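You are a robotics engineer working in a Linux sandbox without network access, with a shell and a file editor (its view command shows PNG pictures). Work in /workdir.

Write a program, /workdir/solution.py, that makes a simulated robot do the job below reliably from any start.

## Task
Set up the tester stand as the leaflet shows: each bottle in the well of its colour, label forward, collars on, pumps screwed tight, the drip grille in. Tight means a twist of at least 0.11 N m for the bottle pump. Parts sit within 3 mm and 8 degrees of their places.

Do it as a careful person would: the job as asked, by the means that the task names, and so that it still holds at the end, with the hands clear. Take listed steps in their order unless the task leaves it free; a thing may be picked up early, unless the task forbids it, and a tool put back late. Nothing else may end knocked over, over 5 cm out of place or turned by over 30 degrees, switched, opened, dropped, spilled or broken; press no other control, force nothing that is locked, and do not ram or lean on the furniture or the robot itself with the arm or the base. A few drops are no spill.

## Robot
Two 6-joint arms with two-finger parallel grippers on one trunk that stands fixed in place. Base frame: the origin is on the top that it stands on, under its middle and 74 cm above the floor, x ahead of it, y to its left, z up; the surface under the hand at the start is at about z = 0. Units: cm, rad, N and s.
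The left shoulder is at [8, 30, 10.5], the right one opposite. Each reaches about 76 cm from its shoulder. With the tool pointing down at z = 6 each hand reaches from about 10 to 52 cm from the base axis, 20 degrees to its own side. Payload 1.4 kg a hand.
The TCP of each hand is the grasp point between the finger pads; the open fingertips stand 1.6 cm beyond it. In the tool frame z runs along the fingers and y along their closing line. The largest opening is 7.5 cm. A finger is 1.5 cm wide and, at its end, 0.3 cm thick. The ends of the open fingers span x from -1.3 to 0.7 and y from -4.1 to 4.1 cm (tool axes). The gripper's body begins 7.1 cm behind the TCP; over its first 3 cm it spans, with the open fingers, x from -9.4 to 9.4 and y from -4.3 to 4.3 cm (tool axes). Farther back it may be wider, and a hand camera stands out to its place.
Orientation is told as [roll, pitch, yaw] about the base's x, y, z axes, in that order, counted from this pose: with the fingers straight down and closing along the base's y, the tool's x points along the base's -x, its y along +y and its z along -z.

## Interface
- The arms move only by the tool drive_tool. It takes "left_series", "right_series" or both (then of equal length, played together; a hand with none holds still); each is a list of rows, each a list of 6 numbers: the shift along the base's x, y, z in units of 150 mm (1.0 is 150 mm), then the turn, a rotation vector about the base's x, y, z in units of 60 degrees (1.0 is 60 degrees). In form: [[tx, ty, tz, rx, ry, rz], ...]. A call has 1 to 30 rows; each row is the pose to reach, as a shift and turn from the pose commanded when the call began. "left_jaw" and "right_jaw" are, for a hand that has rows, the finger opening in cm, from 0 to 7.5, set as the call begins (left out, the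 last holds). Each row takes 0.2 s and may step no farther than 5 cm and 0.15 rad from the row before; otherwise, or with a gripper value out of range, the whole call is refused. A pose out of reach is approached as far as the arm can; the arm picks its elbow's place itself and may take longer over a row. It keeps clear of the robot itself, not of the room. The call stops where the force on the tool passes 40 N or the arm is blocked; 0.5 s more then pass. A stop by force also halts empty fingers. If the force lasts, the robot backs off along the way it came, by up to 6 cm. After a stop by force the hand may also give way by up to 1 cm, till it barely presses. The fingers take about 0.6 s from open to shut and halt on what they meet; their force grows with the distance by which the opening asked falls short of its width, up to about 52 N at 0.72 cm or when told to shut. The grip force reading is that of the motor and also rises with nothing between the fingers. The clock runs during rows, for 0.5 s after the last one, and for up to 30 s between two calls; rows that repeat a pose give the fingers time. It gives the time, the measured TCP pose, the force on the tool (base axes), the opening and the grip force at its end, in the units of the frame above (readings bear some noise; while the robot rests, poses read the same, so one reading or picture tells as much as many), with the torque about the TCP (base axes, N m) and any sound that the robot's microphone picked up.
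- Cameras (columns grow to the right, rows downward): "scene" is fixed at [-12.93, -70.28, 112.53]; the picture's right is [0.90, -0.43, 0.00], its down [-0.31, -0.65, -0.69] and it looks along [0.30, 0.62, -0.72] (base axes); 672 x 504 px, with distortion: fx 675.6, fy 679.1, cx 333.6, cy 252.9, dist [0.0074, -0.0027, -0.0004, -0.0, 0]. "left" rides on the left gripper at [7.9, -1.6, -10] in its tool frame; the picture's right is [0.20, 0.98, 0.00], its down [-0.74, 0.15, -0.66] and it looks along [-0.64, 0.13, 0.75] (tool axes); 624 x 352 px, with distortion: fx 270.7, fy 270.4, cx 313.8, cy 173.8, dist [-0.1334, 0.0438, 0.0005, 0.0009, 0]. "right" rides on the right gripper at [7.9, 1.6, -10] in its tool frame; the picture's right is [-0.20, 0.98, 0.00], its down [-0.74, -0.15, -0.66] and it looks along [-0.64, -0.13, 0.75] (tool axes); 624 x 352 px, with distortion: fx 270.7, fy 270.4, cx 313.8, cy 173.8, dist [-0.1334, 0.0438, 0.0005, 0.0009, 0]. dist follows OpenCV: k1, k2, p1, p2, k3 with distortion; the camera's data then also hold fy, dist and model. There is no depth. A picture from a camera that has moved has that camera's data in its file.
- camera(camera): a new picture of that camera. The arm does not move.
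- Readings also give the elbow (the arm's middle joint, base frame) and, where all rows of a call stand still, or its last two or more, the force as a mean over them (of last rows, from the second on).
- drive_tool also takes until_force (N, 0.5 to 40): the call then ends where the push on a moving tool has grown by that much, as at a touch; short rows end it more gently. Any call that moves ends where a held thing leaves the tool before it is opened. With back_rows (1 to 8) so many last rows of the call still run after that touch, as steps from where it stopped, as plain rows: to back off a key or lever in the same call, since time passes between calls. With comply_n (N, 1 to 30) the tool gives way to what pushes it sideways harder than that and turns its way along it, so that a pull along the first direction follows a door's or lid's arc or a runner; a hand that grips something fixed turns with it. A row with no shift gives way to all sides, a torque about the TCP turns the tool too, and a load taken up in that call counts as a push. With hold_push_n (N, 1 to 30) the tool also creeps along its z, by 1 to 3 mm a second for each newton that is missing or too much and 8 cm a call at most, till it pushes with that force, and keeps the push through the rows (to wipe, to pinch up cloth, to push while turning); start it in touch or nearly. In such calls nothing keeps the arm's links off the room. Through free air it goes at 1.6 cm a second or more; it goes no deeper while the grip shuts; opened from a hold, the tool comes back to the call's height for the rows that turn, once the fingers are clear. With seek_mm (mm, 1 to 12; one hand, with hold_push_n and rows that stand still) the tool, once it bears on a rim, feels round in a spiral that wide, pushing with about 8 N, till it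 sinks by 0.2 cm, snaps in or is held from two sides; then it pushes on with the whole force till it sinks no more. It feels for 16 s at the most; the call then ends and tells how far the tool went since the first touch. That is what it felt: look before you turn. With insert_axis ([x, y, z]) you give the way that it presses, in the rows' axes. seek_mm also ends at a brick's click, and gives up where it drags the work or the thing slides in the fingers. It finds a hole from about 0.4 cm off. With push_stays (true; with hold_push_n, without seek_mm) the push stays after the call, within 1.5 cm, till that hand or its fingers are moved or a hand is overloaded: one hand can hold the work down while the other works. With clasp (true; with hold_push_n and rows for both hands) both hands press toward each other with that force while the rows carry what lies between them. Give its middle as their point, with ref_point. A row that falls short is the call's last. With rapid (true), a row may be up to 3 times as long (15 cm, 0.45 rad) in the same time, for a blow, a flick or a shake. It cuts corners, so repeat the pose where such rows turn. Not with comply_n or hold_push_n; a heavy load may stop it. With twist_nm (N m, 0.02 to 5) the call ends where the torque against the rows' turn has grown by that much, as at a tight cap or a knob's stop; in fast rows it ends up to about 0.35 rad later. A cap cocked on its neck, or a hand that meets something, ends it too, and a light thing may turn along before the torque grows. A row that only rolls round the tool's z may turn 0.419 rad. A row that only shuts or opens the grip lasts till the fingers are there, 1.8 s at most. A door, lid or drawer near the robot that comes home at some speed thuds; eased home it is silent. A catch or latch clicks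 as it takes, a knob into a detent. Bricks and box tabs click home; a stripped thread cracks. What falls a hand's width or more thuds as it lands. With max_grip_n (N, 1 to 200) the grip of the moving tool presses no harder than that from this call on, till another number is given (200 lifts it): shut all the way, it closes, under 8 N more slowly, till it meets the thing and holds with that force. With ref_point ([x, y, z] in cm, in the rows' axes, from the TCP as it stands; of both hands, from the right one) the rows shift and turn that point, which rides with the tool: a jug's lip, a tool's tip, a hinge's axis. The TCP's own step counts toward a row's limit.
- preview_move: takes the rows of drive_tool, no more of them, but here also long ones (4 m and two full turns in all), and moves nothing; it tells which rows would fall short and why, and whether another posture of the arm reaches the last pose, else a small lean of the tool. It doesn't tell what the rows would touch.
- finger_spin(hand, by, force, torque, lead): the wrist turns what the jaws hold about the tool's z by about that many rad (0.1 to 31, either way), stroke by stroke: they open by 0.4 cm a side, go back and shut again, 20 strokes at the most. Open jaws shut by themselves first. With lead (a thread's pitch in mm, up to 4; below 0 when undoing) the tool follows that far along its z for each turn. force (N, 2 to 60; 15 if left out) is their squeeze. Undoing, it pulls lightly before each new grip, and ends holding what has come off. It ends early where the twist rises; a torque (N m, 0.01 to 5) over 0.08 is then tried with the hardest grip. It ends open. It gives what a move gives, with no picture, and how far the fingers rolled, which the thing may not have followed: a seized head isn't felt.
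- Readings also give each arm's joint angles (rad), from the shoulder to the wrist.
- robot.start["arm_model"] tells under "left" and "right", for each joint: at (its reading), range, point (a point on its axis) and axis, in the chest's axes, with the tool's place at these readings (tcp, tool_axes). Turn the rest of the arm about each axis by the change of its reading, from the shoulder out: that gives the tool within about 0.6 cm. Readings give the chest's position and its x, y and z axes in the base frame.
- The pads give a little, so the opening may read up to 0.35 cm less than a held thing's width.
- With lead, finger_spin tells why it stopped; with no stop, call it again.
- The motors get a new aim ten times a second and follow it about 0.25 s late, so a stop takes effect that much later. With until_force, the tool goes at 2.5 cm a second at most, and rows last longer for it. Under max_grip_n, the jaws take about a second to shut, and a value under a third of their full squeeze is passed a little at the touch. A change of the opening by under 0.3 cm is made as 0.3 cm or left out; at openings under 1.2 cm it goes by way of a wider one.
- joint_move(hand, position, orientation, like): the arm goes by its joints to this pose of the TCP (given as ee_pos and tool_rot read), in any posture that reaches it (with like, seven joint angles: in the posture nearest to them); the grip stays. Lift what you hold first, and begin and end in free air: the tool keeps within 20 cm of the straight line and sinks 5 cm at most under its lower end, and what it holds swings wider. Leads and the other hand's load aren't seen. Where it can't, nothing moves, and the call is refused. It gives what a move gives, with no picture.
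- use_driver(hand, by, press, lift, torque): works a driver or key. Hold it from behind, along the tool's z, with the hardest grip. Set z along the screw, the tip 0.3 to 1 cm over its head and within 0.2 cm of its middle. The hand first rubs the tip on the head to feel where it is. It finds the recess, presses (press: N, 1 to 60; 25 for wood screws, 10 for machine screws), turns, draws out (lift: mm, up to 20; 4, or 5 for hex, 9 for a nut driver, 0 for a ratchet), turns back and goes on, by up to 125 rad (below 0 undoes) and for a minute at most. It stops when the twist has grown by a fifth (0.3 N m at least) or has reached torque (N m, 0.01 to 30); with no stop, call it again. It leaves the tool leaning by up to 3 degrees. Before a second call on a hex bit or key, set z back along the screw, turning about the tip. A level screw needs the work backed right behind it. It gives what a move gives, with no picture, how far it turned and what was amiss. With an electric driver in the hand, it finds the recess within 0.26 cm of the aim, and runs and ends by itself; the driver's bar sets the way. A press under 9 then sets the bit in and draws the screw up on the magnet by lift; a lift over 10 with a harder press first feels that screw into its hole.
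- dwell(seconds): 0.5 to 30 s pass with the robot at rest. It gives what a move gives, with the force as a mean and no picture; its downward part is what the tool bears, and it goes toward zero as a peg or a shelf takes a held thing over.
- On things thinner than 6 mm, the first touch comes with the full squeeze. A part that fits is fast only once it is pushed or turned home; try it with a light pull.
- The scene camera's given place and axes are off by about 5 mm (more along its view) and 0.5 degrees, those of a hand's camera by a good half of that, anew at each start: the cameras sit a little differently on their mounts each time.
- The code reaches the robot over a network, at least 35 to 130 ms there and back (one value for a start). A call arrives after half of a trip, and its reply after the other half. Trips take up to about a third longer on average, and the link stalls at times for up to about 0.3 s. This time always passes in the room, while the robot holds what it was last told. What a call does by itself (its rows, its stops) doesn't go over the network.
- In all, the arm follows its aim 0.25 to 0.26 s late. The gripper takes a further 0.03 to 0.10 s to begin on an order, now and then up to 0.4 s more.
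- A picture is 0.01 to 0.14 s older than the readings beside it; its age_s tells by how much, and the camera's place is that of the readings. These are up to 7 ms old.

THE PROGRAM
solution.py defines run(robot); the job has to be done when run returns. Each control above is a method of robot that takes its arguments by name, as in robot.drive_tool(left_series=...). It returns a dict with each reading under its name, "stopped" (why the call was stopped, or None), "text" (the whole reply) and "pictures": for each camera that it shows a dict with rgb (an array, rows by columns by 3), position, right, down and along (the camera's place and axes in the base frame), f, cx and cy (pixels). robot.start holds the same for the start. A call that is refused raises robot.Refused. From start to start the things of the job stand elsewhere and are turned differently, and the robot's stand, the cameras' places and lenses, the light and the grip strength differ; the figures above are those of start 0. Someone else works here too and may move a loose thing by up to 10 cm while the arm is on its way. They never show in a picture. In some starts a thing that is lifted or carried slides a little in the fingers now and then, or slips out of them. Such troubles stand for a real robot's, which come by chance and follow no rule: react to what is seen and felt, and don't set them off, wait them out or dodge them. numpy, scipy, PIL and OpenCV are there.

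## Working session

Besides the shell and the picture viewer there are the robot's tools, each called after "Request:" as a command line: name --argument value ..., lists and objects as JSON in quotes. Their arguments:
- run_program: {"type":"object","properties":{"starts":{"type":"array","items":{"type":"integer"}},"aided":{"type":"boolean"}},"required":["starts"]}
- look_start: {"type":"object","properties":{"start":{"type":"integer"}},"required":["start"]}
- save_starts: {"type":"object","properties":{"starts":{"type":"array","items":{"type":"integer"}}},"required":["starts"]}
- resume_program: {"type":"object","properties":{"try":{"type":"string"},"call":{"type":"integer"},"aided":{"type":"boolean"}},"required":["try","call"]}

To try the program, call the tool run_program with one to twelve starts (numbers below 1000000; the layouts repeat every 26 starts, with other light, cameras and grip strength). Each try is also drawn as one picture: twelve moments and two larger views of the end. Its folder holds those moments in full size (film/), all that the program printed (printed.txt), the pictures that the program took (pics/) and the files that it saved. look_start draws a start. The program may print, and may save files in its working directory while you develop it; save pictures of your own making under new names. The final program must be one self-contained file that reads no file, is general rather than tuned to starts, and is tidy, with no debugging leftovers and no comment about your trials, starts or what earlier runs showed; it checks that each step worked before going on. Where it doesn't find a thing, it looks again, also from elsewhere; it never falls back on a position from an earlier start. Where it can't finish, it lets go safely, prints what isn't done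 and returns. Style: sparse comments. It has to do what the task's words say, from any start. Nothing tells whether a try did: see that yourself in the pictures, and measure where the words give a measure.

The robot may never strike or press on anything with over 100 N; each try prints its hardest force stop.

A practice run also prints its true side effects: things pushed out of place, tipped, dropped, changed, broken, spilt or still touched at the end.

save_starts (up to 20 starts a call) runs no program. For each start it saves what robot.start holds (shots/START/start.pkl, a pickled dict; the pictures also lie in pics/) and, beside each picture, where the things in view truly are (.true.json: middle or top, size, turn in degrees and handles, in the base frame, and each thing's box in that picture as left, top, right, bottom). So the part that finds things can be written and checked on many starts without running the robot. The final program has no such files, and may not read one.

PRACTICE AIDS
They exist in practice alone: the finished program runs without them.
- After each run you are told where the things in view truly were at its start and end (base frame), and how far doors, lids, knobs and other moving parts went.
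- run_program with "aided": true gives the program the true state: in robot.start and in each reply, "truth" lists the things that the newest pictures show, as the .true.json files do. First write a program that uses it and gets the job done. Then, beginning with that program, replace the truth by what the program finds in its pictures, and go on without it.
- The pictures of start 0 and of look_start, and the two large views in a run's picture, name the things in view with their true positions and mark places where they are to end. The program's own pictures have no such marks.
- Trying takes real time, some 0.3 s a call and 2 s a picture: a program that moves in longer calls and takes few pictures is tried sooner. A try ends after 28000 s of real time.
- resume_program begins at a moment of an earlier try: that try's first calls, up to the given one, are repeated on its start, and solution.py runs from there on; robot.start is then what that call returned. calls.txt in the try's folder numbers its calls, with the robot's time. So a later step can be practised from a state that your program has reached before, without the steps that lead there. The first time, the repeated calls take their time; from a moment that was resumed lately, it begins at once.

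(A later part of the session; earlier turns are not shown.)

Request:
run_program --starts '[2048,2049,2050,2051,2052,2053,2054,2055,2056,2057,2058,2059]'

```text
start 2048: the program ran to its end; ended at 1555 s after 951 calls; force stops 0; side effects: none; picture: runs/052_start2048/film.png
truly, at the start (base frame, cm): blue tester bottle middle [46.8, 26.8, 5.7], turned 148.0 degrees; tester collar middle [13.6, 20.3, 0.5], turned 26.0 degrees; orange tester bottle middle [28.9, 39.6, 5.7], turned 109.0 degrees; tester collar middle [43.1, 9.7, 0.5], turned -99.0 degrees; green tester bottle middle [45.5, 18.4, 5.7], turned -38.0 degrees; tester collar middle [31.0, -8.0, 0.5], turned -31.0 degrees; tester collar middle [14.7, 12.6, 0.5], turned 172.0 degrees; drip grille middle [14.1, 39.7, 0.7], turned -90.0 degrees; bottle pump middle [17.7, 0.0, 1.5], turned -104.0 degrees; bottle pump middle [47.1, 16.8, 1.6], turned -14.0 degrees; bottle pump middle [48.7, -2.5, 1.5], turned 128.0 degrees; bottle pump middle [14.1, -13.5, 1.5], turned 76.0 degrees; leaflet middle [64.5, 9.6, 13.3], turned -95.0 degrees
truly, at the end (base frame, cm): blue tester bottle middle [36.5, 25.3, 6.5], turned -92.0 degrees; tester collar middle [36.5, 17.1, 10.3], turned 116.0 degrees; orange tester bottle middle [36.5, 17.1, 6.5], turned -92.0 degrees; tester collar middle [36.5, 0.8, 10.3], turned -102.0 degrees; green tester bottle middle [36.5, 8.9, 6.5], turned -92.0 degrees; tester collar middle [36.5, 8.9, 10.3], turned -46.0 degrees; pink tester bottle middle [36.5, 0.7, 6.5], turned -92.0 degrees; tester collar middle [36.6, 25.3, 10.3], turned -176.0 degrees; drip grille middle [30.1, 13.1, 3.3], turned 90.0 degrees; bottle pump middle [35.8, 0.7, 9.3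], turned -92.0 degrees; bottle pump middle [35.8, 17.1, 9.3], turned -91.0 degrees; bottle pump middle [35.8, 25.3, 9.3], turned -93.0 degrees; bottle pump middle [35.8, 8.9, 9.3], turned -90.0 degrees; detangler middle [17.5, -80.5, 4.0], turned -80.0 degrees; gift tray middle [31.5, -85.0, 1.8], turned -90.0 degrees; bath foam middle [9.5, -85.5, 4.0], turned -85.0 degrees
the green bottle has slid in the fingers
no pump can be taken
the pump is not seen where it was
The tester stand is set up.

start 2049: the program ran to its end; ended at 1467 s after 902 calls; force stops 0; side effects: none; picture: runs/052_start2049/film.png
truly, at the start (base frame, cm): blue tester bottle middle [34.0, 19.4, 5.7], turned -35.0 degrees; tester collar middle [25.5, -25.9, 0.5], turned -37.0 degrees; orange tester bottle middle [45.9, -6.5, 5.7], turned -145.0 degrees; tester collar middle [47.5, 15.0, 0.5], turned -114.0 degrees; green tester bottle middle [46.4, 2.8, 5.7], turned -132.0 degrees; tester collar middle [8.6, -9.9, 0.5], turned 86.0 degrees; pink tester bottle middle [43.5, 22.3, 5.7], turned -161.0 degrees; tester collar middle [40.9, -29.0, 0.5], turned -64.0 degrees; drip grille middle [24.5, 28.5, 0.7], turned -93.0 degrees; bottle pump middle [42.8, 2.8, 2.3], turned -22.0 degrees; bottle pump middle [48.2, -34.0, 1.5], turned -39.0 degrees; bottle pump middle [26.1, -27.2, 4.0], turned -171.0 degrees; bottle pump middle [20.9, -20.8, 1.5], turned -149.0 degrees; leaflet middle [64.0, -11.6, 13.3], turned -87.0 degrees; sealed cotton pads carton middle [68.0, 47.0, 4.5], turned -89.0 degrees
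truly, at the end (base frame, cm): blue tester bottle middle [36.5, 5.3, 6.5], turned -92.0 degrees; tester collar middle [36.5, -2.9, 10.3], turned -38.0 degrees; orange tester bottle middle [36.5, -2.9, 6.5], turned -92.0 degrees; tester collar middle [36.6, 5.3, 10.3], turned -147.0 degrees; green tester bottle middle [36.5, -11.1, 6.5], turned -92.0 degrees; tester collar middle [36.5, -11.1, 10.3], turned 126.0 degrees; pink tester bottle middle [36.5, -19.3, 6.5], turned -92.0 degrees; tester collar middle [36.6, -19.3, 10.3], turned 145.0 degrees; drip grille middle [30.2, -7.0, 3.3], turned -90.0 degrees; bottle pump middle [35.8, -11.1, 9.3], turned -92.0 degrees; bottle pump middle [35.8, -19.3, 9.3], turned -91.0 degrees; bottle pump middle [35.8, 5.3, 9.3], turned -93.0 degrees; bottle pump middle [35.8, -2.8, 9.3], turned -94.0 degrees
the pump has slid in the fingers
The tester stand is set up.

start 2050: the program ran to its end; ended at 1356 s after 868 calls; force stops 0; side effects: none; picture: runs/052_start2050/film.png
truly, at the start (base frame, cm): blue tester bottle middle [40.0, 21.9, 5.7], turned -71.0 degrees; orange tester bottle middle [36.6, 10.4, 5.7], turned -62.0 degrees; tester collar middle [22.1, -8.6, 0.5], turned -46.0 degrees; green tester bottle middle [50.9, 0.1, 5.7], turned 112.0 degrees; tester collar middle [21.8, -19.1, 0.5], turned -44.0 degrees; pink tester bottle middle [40.9, -1.5, 5.7], turned 175.0 degrees; tester collar middle [49.8, -25.5, 0.5], turned -53.0 degrees; drip grille middle [21.4, 10.6, 0.7], turned 88.0 degrees; bottle pump middle [54.1, -14.0, 1.3], turned -20.0 degrees; bottle pump middle [50.6, -17.9, 1.7], turned -45.0 degrees; bottle pump middle [53.2, -28.9, 1.6], turned -46.0 degrees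; leaflet middle [65.8, -18.4, 13.3], turned -92.0 degrees; sealed cotton pads carton middle [68.0, 32.0, 4.5], turned -89.0 degrees; sealed tint gloves carton middle [68.0, 60.0, 4.5], turned -82.0 degrees; small mirror middle [45.5, 72.8, 4.7], turned -110.0 degrees
truly, at the end (base frame, cm): blue tester bottle middle [36.5, -9.7, 6.5], turned -92.0 degrees; tester collar middle [36.5, -17.9, 10.3], turned -128.0 degrees; orange tester bottle middle [36.5, -17.9, 6.5], turned -92.0 degrees; tester collar middle [36.5, -34.2, 10.3], turned -93.0 degrees; green tester bottle middle [36.5, -26.1, 6.5], turned -92.0 degrees; tester collar middle [36.6, -26.1, 10.3], turned -33.0 degrees; pink tester bottle middle [36.5, -34.3, 6.5], turned -92.0 degrees; tester collar middle [36.5, -9.7, 10.3], turned 92.0 degrees; drip grille middle [30.2, -21.9, 3.3], turned 90.0 degrees; bottle pump middle [35.8, -34.3, 9.3], turned -91.0 degrees; bottle pump middle [35.8, -26.1, 9.3], turned -90.0 degrees; bottle pump middle [35.8, -9.7, 9.3], turned -90.0 degrees; bottle pump middle [35.8, -17.8, 9.3], turned -96.0 degrees
The tester stand is set up.

start 2051: the program ran to its end; ended at 1516 s after 878 calls; force stops 1, the hardest at 40 N; side effects: none; picture: runs/052_start2051/film.png
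truly, at the start (base frame, cm): blue tester bottle middle [14.0, 18.7, 5.7], turned 23.0 degrees; tester collar middle [46.7, 16.8, 0.5], turned -89.0 degrees; orange tester bottle middle [33.7, 27.7, 5.7], turned 42.0 degrees; tester collar middle [49.9, -11.6, 0.5], turned -120.0 degrees; green tester bottle middle [44.8, 29.3, 5.7], turned -70.0 degrees; tester collar middle [40.3, -20.1, 0.5], turned 78.0 degrees; pink tester bottle middle [40.2, 45.7, 5.7], turned -112.0 degrees; tester collar middle [49.7, 1.9, 0.5], turned 148.0 degrees; drip grille middle [24.4, 31.3, 0.7], turned -95.0 degrees; bottle pump middle [22.0, 2.8, 1.5], turned 169.0 degrees; bottle pump middle [14.8, -12.7, 1.5], turned 42.0 degrees; bottle pump middle [18.6, -23.8, 1.5], turned 125.0 degrees; bottle pump middle [43.8, -9.2, 2.2], turned -7.0 degrees; leaflet middle [66.0, -0.7, 13.3], turned -92.0 degrees; sealed cotton pads carton middle [68.0, 57.0, 4.5], turned -89.0 degrees
truly, at the end (base frame, cm): blue tester bottle middle [36.5, 15.3, 6.5], turned -92.0 degrees; tester collar middle [36.4, 7.2, 10.3], turned -123.0 degrees; orange tester bottle middle [36.5, 7.1, 6.5], turned -92.0 degrees; tester collar middle [36.5, -9.2, 10.3], turned -74.0 degrees; green tester bottle middle [36.5, -1.1, 6.5], turned -92.0 degrees; tester collar middle [36.5, -1.1, 10.3], turned -64.0 degrees; pink tester bottle middle [36.5, -9.3, 6.5], turned -92.0 degrees; tester collar middle [36.5, 15.3, 10.3], turned 133.0 degrees; drip grille middle [30.2, 2.9, 3.3], turned 90.0 degrees; bottle pump middle [35.8, 7.1, 9.3], turned -93.0 degrees; bottle pump middle [35.8, 15.3, 9.3], turned -90.0 degrees; bottle pump middle [35.8, -9.3, 9.3], turned -90.0 degrees; bottle pump middle [35.8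, -1.1, 9.3], turned -94.0 degrees
no pump can be taken
the left fingers were stopped
The tester stand is set up.

start 2052: the program ran to its end; ended at 1237 s after 775 calls; force stops 0; side effects: none; picture: runs/052_start2052/film.png
truly, at the start (base frame, cm): blue tester bottle middle [35.8, 73.6, 5.7], turned -96.0 degrees; tester collar middle [21.7, 5.1, 0.5], turned -101.0 degrees; orange tester bottle middle [43.6, 69.4, 5.7], turned -5.0 degrees; tester collar middle [22.5, 24.7, 0.5], turned -49.0 degrees; green tester bottle middle [25.4, 52.0, 5.7], turned 178.0 degrees; tester collar middle [45.7, 34.3, 0.5], turned -70.0 degrees; pink tester bottle middle [42.9, 52.3, 5.7], turned 132.0 degrees; tester collar middle [40.8, 1.8, 0.5], turned 162.0 degrees; drip grille middle [10.1, 51.7, 0.7], turned 101.0 degrees; bottle pump middle [44.9, 7.2, 1.7], turned 132.0 degrees; bottle pump middle [22.0, 12.3, 1.5], turned -87.0 degrees; bottle pump middle [44.3, -4.8, 1.5], turned 91.0 degrees; bottle pump middle [37.8, -21.5, 1.5], turned -85.0 degrees; leaflet middle [66.4, 14.3, 13.3], turned -90.0 degrees
truly, at the end (base frame, cm): blue tester bottle middle [36.5, 35.3, 6.5], turned -92.0 degrees; tester collar middle [36.5, 10.7, 10.3], turned 171.0 degrees; orange tester bottle middle [36.5, 27.1, 6.5], turned -92.0 degrees; tester collar middle [36.5, 27.1, 10.3], turned -70.0 degrees; green tester bottle middle [36.5, 18.9, 6.5], turned -92.0 degrees; tester collar middle [36.6, 35.3, 10.3], turned -28.0 degrees; pink tester bottle middle [36.5, 10.7, 6.5], turned -92.0 degrees; tester collar middle [36.5, 18.9, 10.3], turned -81.0 degrees; drip grille middle [30.1, 23.0, 3.3], turned 90.0 degrees; bottle pump middle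 [35.8, 35.3, 9.3], turned -93.0 degrees; bottle pump middle [35.8, 10.8, 9.3], turned -95.0 degrees; bottle pump middle [35.8, 18.9, 9.3], turned -91.0 degrees; bottle pump middle [35.8, 27.1, 9.3], turned -92.0 degrees; detangler middle [17.5, -70.5, 4.0], turned -80.0 degrees; gift tray middle [31.5, -75.0, 1.8], turned -90.0 degrees; bath foam middle [9.5, -75.5, 4.0], turned -85.0 degrees
the pump has slid in the fingers
The tester stand is set up.

start 2053: the program ran to its end; ended at 1638 s after 946 calls; force stops 0; side effects: none; picture: runs/052_start2053/film.png
truly, at the start (base frame, cm): blue tester bottle middle [38.1, 55.3, 5.7], turned -176.0 degrees; tester collar middle [21.1, 26.1, 0.5], turned 59.0 degrees; orange tester bottle middle [54.9, 50.4, 5.7], turned 167.0 degrees; tester collar middle [47.3, 36.2, 0.5], turned 162.0 degrees; green tester bottle middle [37.2, 62.3, 5.7], turned 148.0 degrees; tester collar middle [18.5, -5.0, 0.5], turned -103.0 degrees; pink tester bottle middle [48.1, 18.1, 5.7], turned 157.0 degrees; tester collar middle [20.8, 16.6, 0.5], turned -60.0 degrees; drip grille middle [11.6, 54.5, 0.7], turned 66.0 degrees; bottle pump middle [38.7, -1.4, 2.2], turned 31.0 degrees; bottle pump middle [21.9, 14.7, 1.5], turned 18.0 degrees; bottle pump middle [24.3, 7.8, 1.5], turned 38.0 degrees; bottle pump middle [27.1, -22.6, 1.5], turned -147.0 degrees; leaflet middle [63.9, 17.8, 13.3], turned -93.0 degrees
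truly, at the end (base frame, cm): blue tester bottle middle [36.5, 35.3, 6.5], turned -92.0 degrees; tester collar middle [36.6, 27.2, 10.3], turned 27.0 degrees; orange tester bottle middle [36.5, 27.1, 6.5], turned -92.0 degrees; tester collar middle [36.5, 35.3, 10.3], turned -167.0 degrees; green tester bottle middle [36.5, 18.9, 6.5], turned -92.0 degrees; tester collar middle [36.5, 10.7, 10.3], turned 178.0 degrees; pink tester bottle middle [36.5, 10.7, 6.5], turned -92.0 degrees; tester collar middle [36.5, 18.9, 10.3], turned 28.0 degrees; drip grille middle [30.3, 23.1, 3.3], turned -90.0 degrees; bottle pump middle [35.8, 27.1, 9.3], turned -90.0 degrees; bottle pump middle [35.8, 10.7, 9.3], turned -92.0 degrees; bottle pump middle [35.8, 35.4, 9.3], turned -94.0 degrees; bottle pump middle [35.8, 18.9, 9.3], turned -92.0 degrees; detangler middle [17.5, -70.5, 4.0], turned -80.0 degrees; gift tray middle [31.5, -75.0, 1.8], turned -90.0 degrees; bath foam middle [9.5, -75.5, 4.0], turned -85.0 degrees
the grille has slid in the fingers
the pink bottle has slid in the fingers
the pink bottle has slid in the fingers
the orange bottle is not seen where it was
the pump has slid in the fingers
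no pump can be taken
The tester stand is set up.

start 2054: the program ran to its end; ended at 1532 s after 972 calls; force stops 0; side effects: none; picture: runs/052_start2054/film.png
truly, at the start (base frame, cm): blue tester bottle middle [31.9, 49.2, 5.7], turned -8.0 degrees; tester collar middle [45.2, 25.1, 0.5], turned 11.0 degrees; tester collar middle [46.0, 32.1, 0.5], turned 158.0 degrees; green tester bottle middle [10.7, 65.5, 5.7], turned 29.0 degrees; tester collar middle [14.0, -8.3, 0.5], turned -33.0 degrees; pink tester bottle middle [5.7, 54.3, 5.7], turned 173.0 degrees; tester collar middle [16.8, 14.9, 0.5], turned -101.0 degrees; drip grille middle [21.0, 33.1, 0.7], turned -101.0 degrees; bottle pump middle [47.2, 2.2, 1.5], turned -116.0 degrees; bottle pump middle [41.1, 27.7, 3.8], turned -64.0 degrees; bottle pump middle [17.3, 3.7, 1.5], turned -88.0 degrees; bottle pump middle [28.6, 1.4, 1.5], turned -119.0 degrees; leaflet middle [64.8, 18.8, 13.3], turned -91.0 degrees
truly, at the end (base frame, cm): blue tester bottle middle [36.5, 35.3, 6.5], turned -92.0 degrees; tester collar middle [36.5, 19.0, 10.3], turned 159.0 degrees; orange tester bottle middle [36.5, 27.1, 6.5], turned -92.0 degrees; tester collar middle [36.5, 35.3, 10.3], turned 34.0 degrees; green tester bottle middle [36.5, 18.9, 6.5], turned -92.0 degrees; tester collar middle [36.6, 27.2, 10.3], turned 52.0 degrees; pink tester bottle middle [36.5, 10.7, 6.5], turned -92.0 degrees; tester collar middle [36.5, 10.7, 10.3], turned -177.0 degrees; drip grille middle [30.2, 23.0, 3.3], turned -90.0 degrees; bottle pump middle [35.8, 35.3, 9.3], turned -91.0 degrees; bottle pump middle [35.8, 10.7, 9.3], turned -89.0 degrees; bottle pump middle [35.8, 27.1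, 9.3], turned -88.0 degrees; bottle pump middle [35.8, 19.0, 9.3], turned -94.0 degrees; detangler middle [17.5, -70.5, 4.0], turned -80.0 degrees; gift tray middle [31.5, -75.0, 1.8], turned -90.0 degrees; bath foam middle [9.5, -75.5, 4.0], turned -85.0 degrees
the orange bottle is not seen where it was
the collar can't be taken as planned
the pump is not seen where it was
the collar is not seen where it was
the collar is not seen where it was
the left hand doesn't get to the pump
The tester stand is set up.

start 2055: the program ran to its end; ended at 1312 s after 768 calls; force stops 0; side effects: none; picture: runs/052_start2055/film.png
truly, at the start (base frame, cm): blue tester bottle middle [28.5, 55.7, 5.7], turned -55.0 degrees; tester collar middle [17.5, 29.9, 0.5], turned 56.0 degrees; orange tester bottle middle [15.4, 58.4, 5.7], turned 70.0 degrees; tester collar middle [38.6, 2.5, 0.5], turned -13.0 degrees; green tester bottle middle [43.6, 53.3, 5.7], turned -60.0 degrees; tester collar middle [44.3, 0.3, 0.5], turned 14.0 degrees; pink tester bottle middle [39.3, 61.8, 5.7], turned 78.0 degrees; tester collar middle [17.7, 20.2, 0.5], turned -47.0 degrees; drip grille middle [33.7, 45.9, 0.7], turned -5.0 degrees; bottle pump middle [47.1, 17.9, 1.5], turned -29.0 degrees; bottle pump middle [44.8, 2.0, 1.5], turned 76.0 degrees; bottle pump middle [16.8, 15.4, 1.5], turned 92.0 degrees; bottle pump middle [18.1, -4.2, 1.5], turned 177.0 degrees; leaflet middle [65.4, 13.1, 13.3], turned -90.0 degrees
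truly, at the end (base frame, cm): blue tester bottle middle [36.5, 35.3, 6.5], turned -92.0 degrees; tester collar middle [36.5, 18.9, 10.3], turned -138.0 degrees; orange tester bottle middle [36.5, 27.1, 6.5], turned -92.0 degrees; tester collar middle [36.5, 27.0, 10.3], turned 106.0 degrees; green tester bottle middle [36.5, 18.9, 6.5], turned -92.0 degrees; tester collar middle [36.4, 35.2, 10.3], turned -167.0 degrees; pink tester bottle middle [36.5, 10.7, 6.5], turned -92.0 degrees; tester collar middle [36.5, 10.8, 10.3], turned 130.0 degrees; drip grille middle [30.2, 23.1, 3.3], turned -90.0 degrees; bottle pump middle [35.8, 35.3, 9.3], turned -94.0 degrees; bottle pump middle [35.8, 10.7, 9.3], turned -87.0 degrees; bottle pump middle [35.8, 27.1, 9.3], turned -93.0 degrees; bottle pump middle [35.8, 18.9, 9.3], turned -94.0 degrees; detangler middle [17.5, -70.5, 4.0], turned -80.0 degrees; gift tray middle [31.5, -75.0, 1.8], turned -90.0 degrees; bath foam middle [9.5, -75.5, 4.0], turned -85.0 degrees
the orange bottle is not seen where it was
the orange bottle is not seen where it was
the collar can't be taken as planned
The tester stand is set up.

start 2056: the program ran to its end; ended at 1537 s after 954 calls; force stops 1, the hardest at 40 N; side effects: none; picture: runs/052_start2056/film.png
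truly, at the start (base frame, cm): blue tester bottle middle [54.1, 6.3, 5.7], turned -66.0 degrees; tester collar middle [46.3, -28.8, 0.5], turned -115.0 degrees; orange tester bottle middle [25.7, -2.9, 5.7], turned -154.0 degrees; tester collar middle [39.9, -4.0, 0.5], turned 51.0 degrees; green tester bottle middle [19.7, 19.9, 5.7], turned -43.0 degrees; tester collar middle [46.1, -37.3, 0.5], turned 111.0 degrees; pink tester bottle middle [46.5, 12.7, 5.7], turned 84.0 degrees; tester collar middle [18.5, -26.6, 0.5], turned 46.0 degrees; drip grille middle [20.9, 8.0, 0.7], turned -5.0 degrees; bottle pump middle [14.9, -45.2, 1.5], turned -5.0 degrees; bottle pump middle [45.0, -56.4, 1.5], turned 108.0 degrees; bottle pump middle [36.4, -68.5, 1.5], turned 87.0 degrees; bottle pump middle [28.2, -45.1, 1.5], turned -112.0 degrees; leaflet middle [66.0, -32.1, 13.3], turned -90.0 degrees; sealed cotton pads carton middle [68.0, 27.0, 4.5], turned -89.0 degrees; sealed tint gloves carton middle [68.0, 55.0, 4.5], turned -82.0 degrees
truly, at the end (base frame, cm): blue tester bottle middle [36.5, -14.7, 6.5], turned -92.0 degrees; tester collar middle [36.4, -31.1, 10.3], turned -58.0 degrees; orange tester bottle middle [36.5, -22.9, 6.5], turned -92.0 degrees; tester collar middle [36.5, -39.3, 10.3], turned 1.0 degrees; green tester bottle middle [36.5, -31.1, 6.5], turned -92.0 degrees; tester collar middle [36.5, -22.9, 10.3], turned 48.0 degrees; pink tester bottle middle [36.5, -39.3, 6.5], turned -92.0 degrees; tester collar middle [36.5, -14.7, 10.3], turned -137.0 degrees; drip grille middle [30.2, -27.0, 3.3], turned -90.0 degrees; bottle pump middle [35.8, -31.1, 9.3], turned -94.0 degrees; bottle pump middle [35.8, -39.3, 9.3], turned -92.0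 degrees; bottle pump middle [35.8, -22.9, 9.3], turned -91.0 degrees; bottle pump middle [35.8, -14.6, 9.3], turned -93.0 degrees; small mirror middle [45.5, 67.8, 4.7], turned -110.0 degrees; grooved post middle [47.0, 78.0, 5.2], turned -98.0 degrees
the green bottle is not seen where it was
the right arm was stopped in row 14 (right hand): the held thing left the tool; the commanded pose is now the measured one
the pump is not seen where it was
the right arm was stopped in row 11 (right hand): the held thing left the tool; the commanded pose is now the measured one
the left hand can't turn the pump
no pump can be taken
the right fingers were stopped
the pump is not seen where it was
The tester stand is set up.

start 2057: the program ran to its end; ended at 1766 s after 1010 calls; force stops 0; side effects: none; picture: runs/052_start2057/film.png
truly, at the start (base frame, cm): blue tester bottle middle [12.8, 16.7, 5.7], turned -115.0 degrees; tester collar middle [9.2, 9.6, 0.5], turned -22.0 degrees; orange tester bottle middle [32.2, 12.6, 5.7], turned 130.0 degrees; tester collar middle [50.8, -4.5, 0.5], turned 164.0 degrees; green tester bottle middle [8.4, -4.2, 5.7], turned -100.0 degrees; tester collar middle [54.7, -15.8, 0.5], turned 23.0 degrees; pink tester bottle middle [24.2, 23.5, 5.7], turned 126.0 degrees; tester collar middle [35.6, -24.3, 0.5], turned 151.0 degrees; drip grille middle [-13.0, 18.4, 0.7], turned -31.0 degrees; bottle pump middle [33.4, -35.4, 1.5], turned -131.0 degrees; bottle pump middle [42.0, 9.5, 1.3], turned 27.0 degrees; bottle pump middle [35.5, -26.3, 2.6], turned -122.0 degrees; bottle pump middle [40.9, 7.3, 1.9], turned -172.0 degrees; leaflet middle [49.7, 19.0, 13.3], turned -49.0 degrees; sealed cotton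 pads carton middle [14.8, 60.1, 4.5], turned -44.0 degrees
truly, at the end (base frame, cm): blue tester bottle middle [22.1, 8.4, 6.5], turned -47.0 degrees; tester collar middle [22.0, 8.2, 10.3], turned 66.0 degrees; orange tester bottle middle [27.9, 2.6, 6.5], turned -47.0 degrees; tester collar middle [33.6, -3.3, 10.3], turned 151.0 degrees; green tester bottle middle [33.6, -3.3, 6.5], turned -45.0 degrees; tester collar middle [27.8, 2.5, 10.3], turned -156.0 degrees; pink tester bottle middle [39.4, -9.0, 6.5], turned -47.0 degrees; tester collar middle [39.4, -9.1, 10.3], turned 170.0 degrees; drip grille middle [26.3, -4.8, 3.3], turned -45.0 degrees; bottle pump middle [39.0, -9.6, 9.3], turned -43.0 degrees; bottle pump middle [21.5, 7.9, 9.3], turned -46.0 degrees; bottle pump middle [33.1, -3.8, 9.3], turned -43.0 degrees; bottle pump middle [27.4, 2.0, 9.3], turned -44.0 degrees; sealed cotton pads carton middle [14.8, 60.1, 4.5], turned -44.0 degrees; sealed tint gloves carton middle [-4.9, 79.9, 4.5], turned -37.0 degrees
no grille can be taken
the collar is not seen where it was
the collar is not seen where it was
no pump can be taken
the pump is not seen where it was
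the left hand doesn't get to the pump
The tester stand is set up.

start 2058: the program ran to its end; ended at 1216 s after 810 calls; force stops 0; side effects: none; picture: runs/052_start2058/film.png
truly, at the start (base frame, cm): blue tester bottle middle [41.4, 3.0, 5.7], turned -67.0 degrees; tester collar middle [43.7, -6.6, 0.5], turned -39.0 degrees; orange tester bottle middle [32.9, 16.9, 5.7], turned -69.0 degrees; tester collar middle [24.5, -9.8, 0.5], turned 146.0 degrees; green tester bottle middle [42.1, 14.8, 5.7], turned 31.0 degrees; tester collar middle [16.1, -17.1, 0.5], turned 4.0 degrees; pink tester bottle middle [46.1, -14.1, 5.7], turned 100.0 degrees; tester collar middle [42.9, -66.2, 0.5], turned 141.0 degrees; drip grille middle [15.1, 5.0, 0.7], turned -105.0 degrees; bottle pump middle [18.9, -56.5, 1.5], turned -106.0 degrees; bottle pump middle [20.4, -63.9, 1.5], turned 147.0 degrees; bottle pump middle [18.5, -38.4, 1.5], turned -46.0 degrees; bottle pump middle [20.5, -48.8, 1.5], turned -103.0 degrees; leaflet middle [64.2, -35.6, 13.3], turned -90.0 degrees; sealed cotton pads carton middle [68.0, 27.0, 4.5], turned -89.0 degrees; sealed tint gloves carton middle [68.0, 55.0, 4.5], turned -82.0 degrees
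truly, at the end (base frame, cm): blue tester bottle middle [36.5, -14.7, 6.5], turned -92.0 degrees; tester collar middle [36.6, -22.9, 10.3], turned -57.0 degrees; orange tester bottle middle [36.5, -22.9, 6.5], turned -92.0 degrees; tester collar middle [36.5, -14.7, 10.3], turned -92.0 degrees; green tester bottle middle [36.5, -31.1, 6.5], turned -92.0 degrees; tester collar middle [36.5, -31.1, 10.3], turned -15.0 degrees; pink tester bottle middle [36.5, -39.3, 6.5], turned -92.0 degrees; tester collar middle [36.5, -39.4, 10.3], turned 169.0 degrees; drip grille middle [30.2, -27.0, 3.3], turned -90.0 degrees; bottle pump middle [35.8, -39.3, 9.3], turned -92.0 degrees; bottle pump middle [35.8, -31.1, 9.3], turned -92.0 degrees; bottle pump middle [35.8, -14.7, 9.3], turned -92.0 degrees; bottle pump middle [35.8, -22.9, 9.3], turned -92.0 degrees; small mirror middle [45.5, 67.8, 4.7], turned -110.0 degrees; leaflet middle [64.2, -35.6, 13.3], turned -90.0 degrees; grooved post middle [47.0, 78.0, 5.2], turned -98.0 degrees
The tester stand is set up.

start 2059: the program ran to its end; ended at 1441 s after 913 calls; force stops 0; side effects: none; picture: runs/052_start2059/film.png
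truly, at the start (base frame, cm): blue tester bottle middle [53.8, 48.6, 5.7], turned 70.0 degrees; tester collar middle [22.7, 7.7, 0.5], turned -66.0 degrees; orange tester bottle middle [49.0, 38.0, 5.7], turned 66.0 degrees; tester collar middle [16.4, 13.4, 0.5], turned 84.0 degrees; green tester bottle middle [33.1, 37.5, 5.7], turned 111.0 degrees; tester collar middle [48.5, -1.4, 0.5], turned -86.0 degrees; pink tester bottle middle [47.9, 8.9, 5.7], turned 145.0 degrees; tester collar middle [12.2, 3.3, 0.5], turned 73.0 degrees; drip grille middle [16.2, 47.1, 0.7], turned -98.0 degrees; bottle pump middle [36.1, -2.5, 4.3], turned 23.0 degrees; bottle pump middle [19.2, -16.5, 1.5], turned 97.0 degrees; bottle pump middle [49.1, 30.0, 1.6], turned 4.0 degrees; bottle pump middle [16.5, -8.4, 1.5], turned -123.0 degrees; leaflet middle [64.8, 1.3, 13.3], turned -86.0 degrees
truly, at the end (base frame, cm): blue tester bottle middle [36.5, 25.3, 6.5], turned -92.0 degrees; tester collar middle [36.5, 17.2, 10.3], turned 9.0 degrees; orange tester bottle middle [36.5, 17.1, 6.5], turned -92.0 degrees; tester collar middle [36.5, 9.0, 10.3], turned 109.0 degrees; green tester bottle middle [36.5, 8.9, 6.5], turned -92.0 degrees; tester collar middle [36.4, 0.6, 10.3], turned -24.0 degrees; pink tester bottle middle [36.5, 0.7, 6.5], turned -90.0 degrees; tester collar middle [36.5, 25.3, 10.3], turned 131.0 degrees; drip grille middle [30.2, 13.0, 3.3], turned 90.0 degrees; bottle pump middle [35.8, 8.9, 9.3], turned -91.0 degrees; bottle pump middle [35.8, 17.1, 9.3], turned -91.0 degrees; bottle pump middle [35.8, 25.3, 9.3], turned -88.0 degrees; bottle pump middle [35.7, 0.7, 9.3], turned -92.0 degrees; detangler middle [17.5, -80.5, 4.0], turned -80.0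 degrees; gift tray middle [31.5, -85.0, 1.8], turned -90.0 degrees; bath foam middle [9.5, -85.5, 4.0], turned -85.0 degrees
no bottle can be taken
the pump is not seen where it was
no bottle can be taken
no collar can be taken
The tester stand is set up.
```

```bash
cd /workdir; cp solution.py dev/final_052.py; md5sum solution.py; ls runs/052_start2056
```

```text
1fbba6ad3512cc3a0f130bef40a9af22  solution.py
calls.txt
film
film.png
pics
printed.txt
solution.py
```

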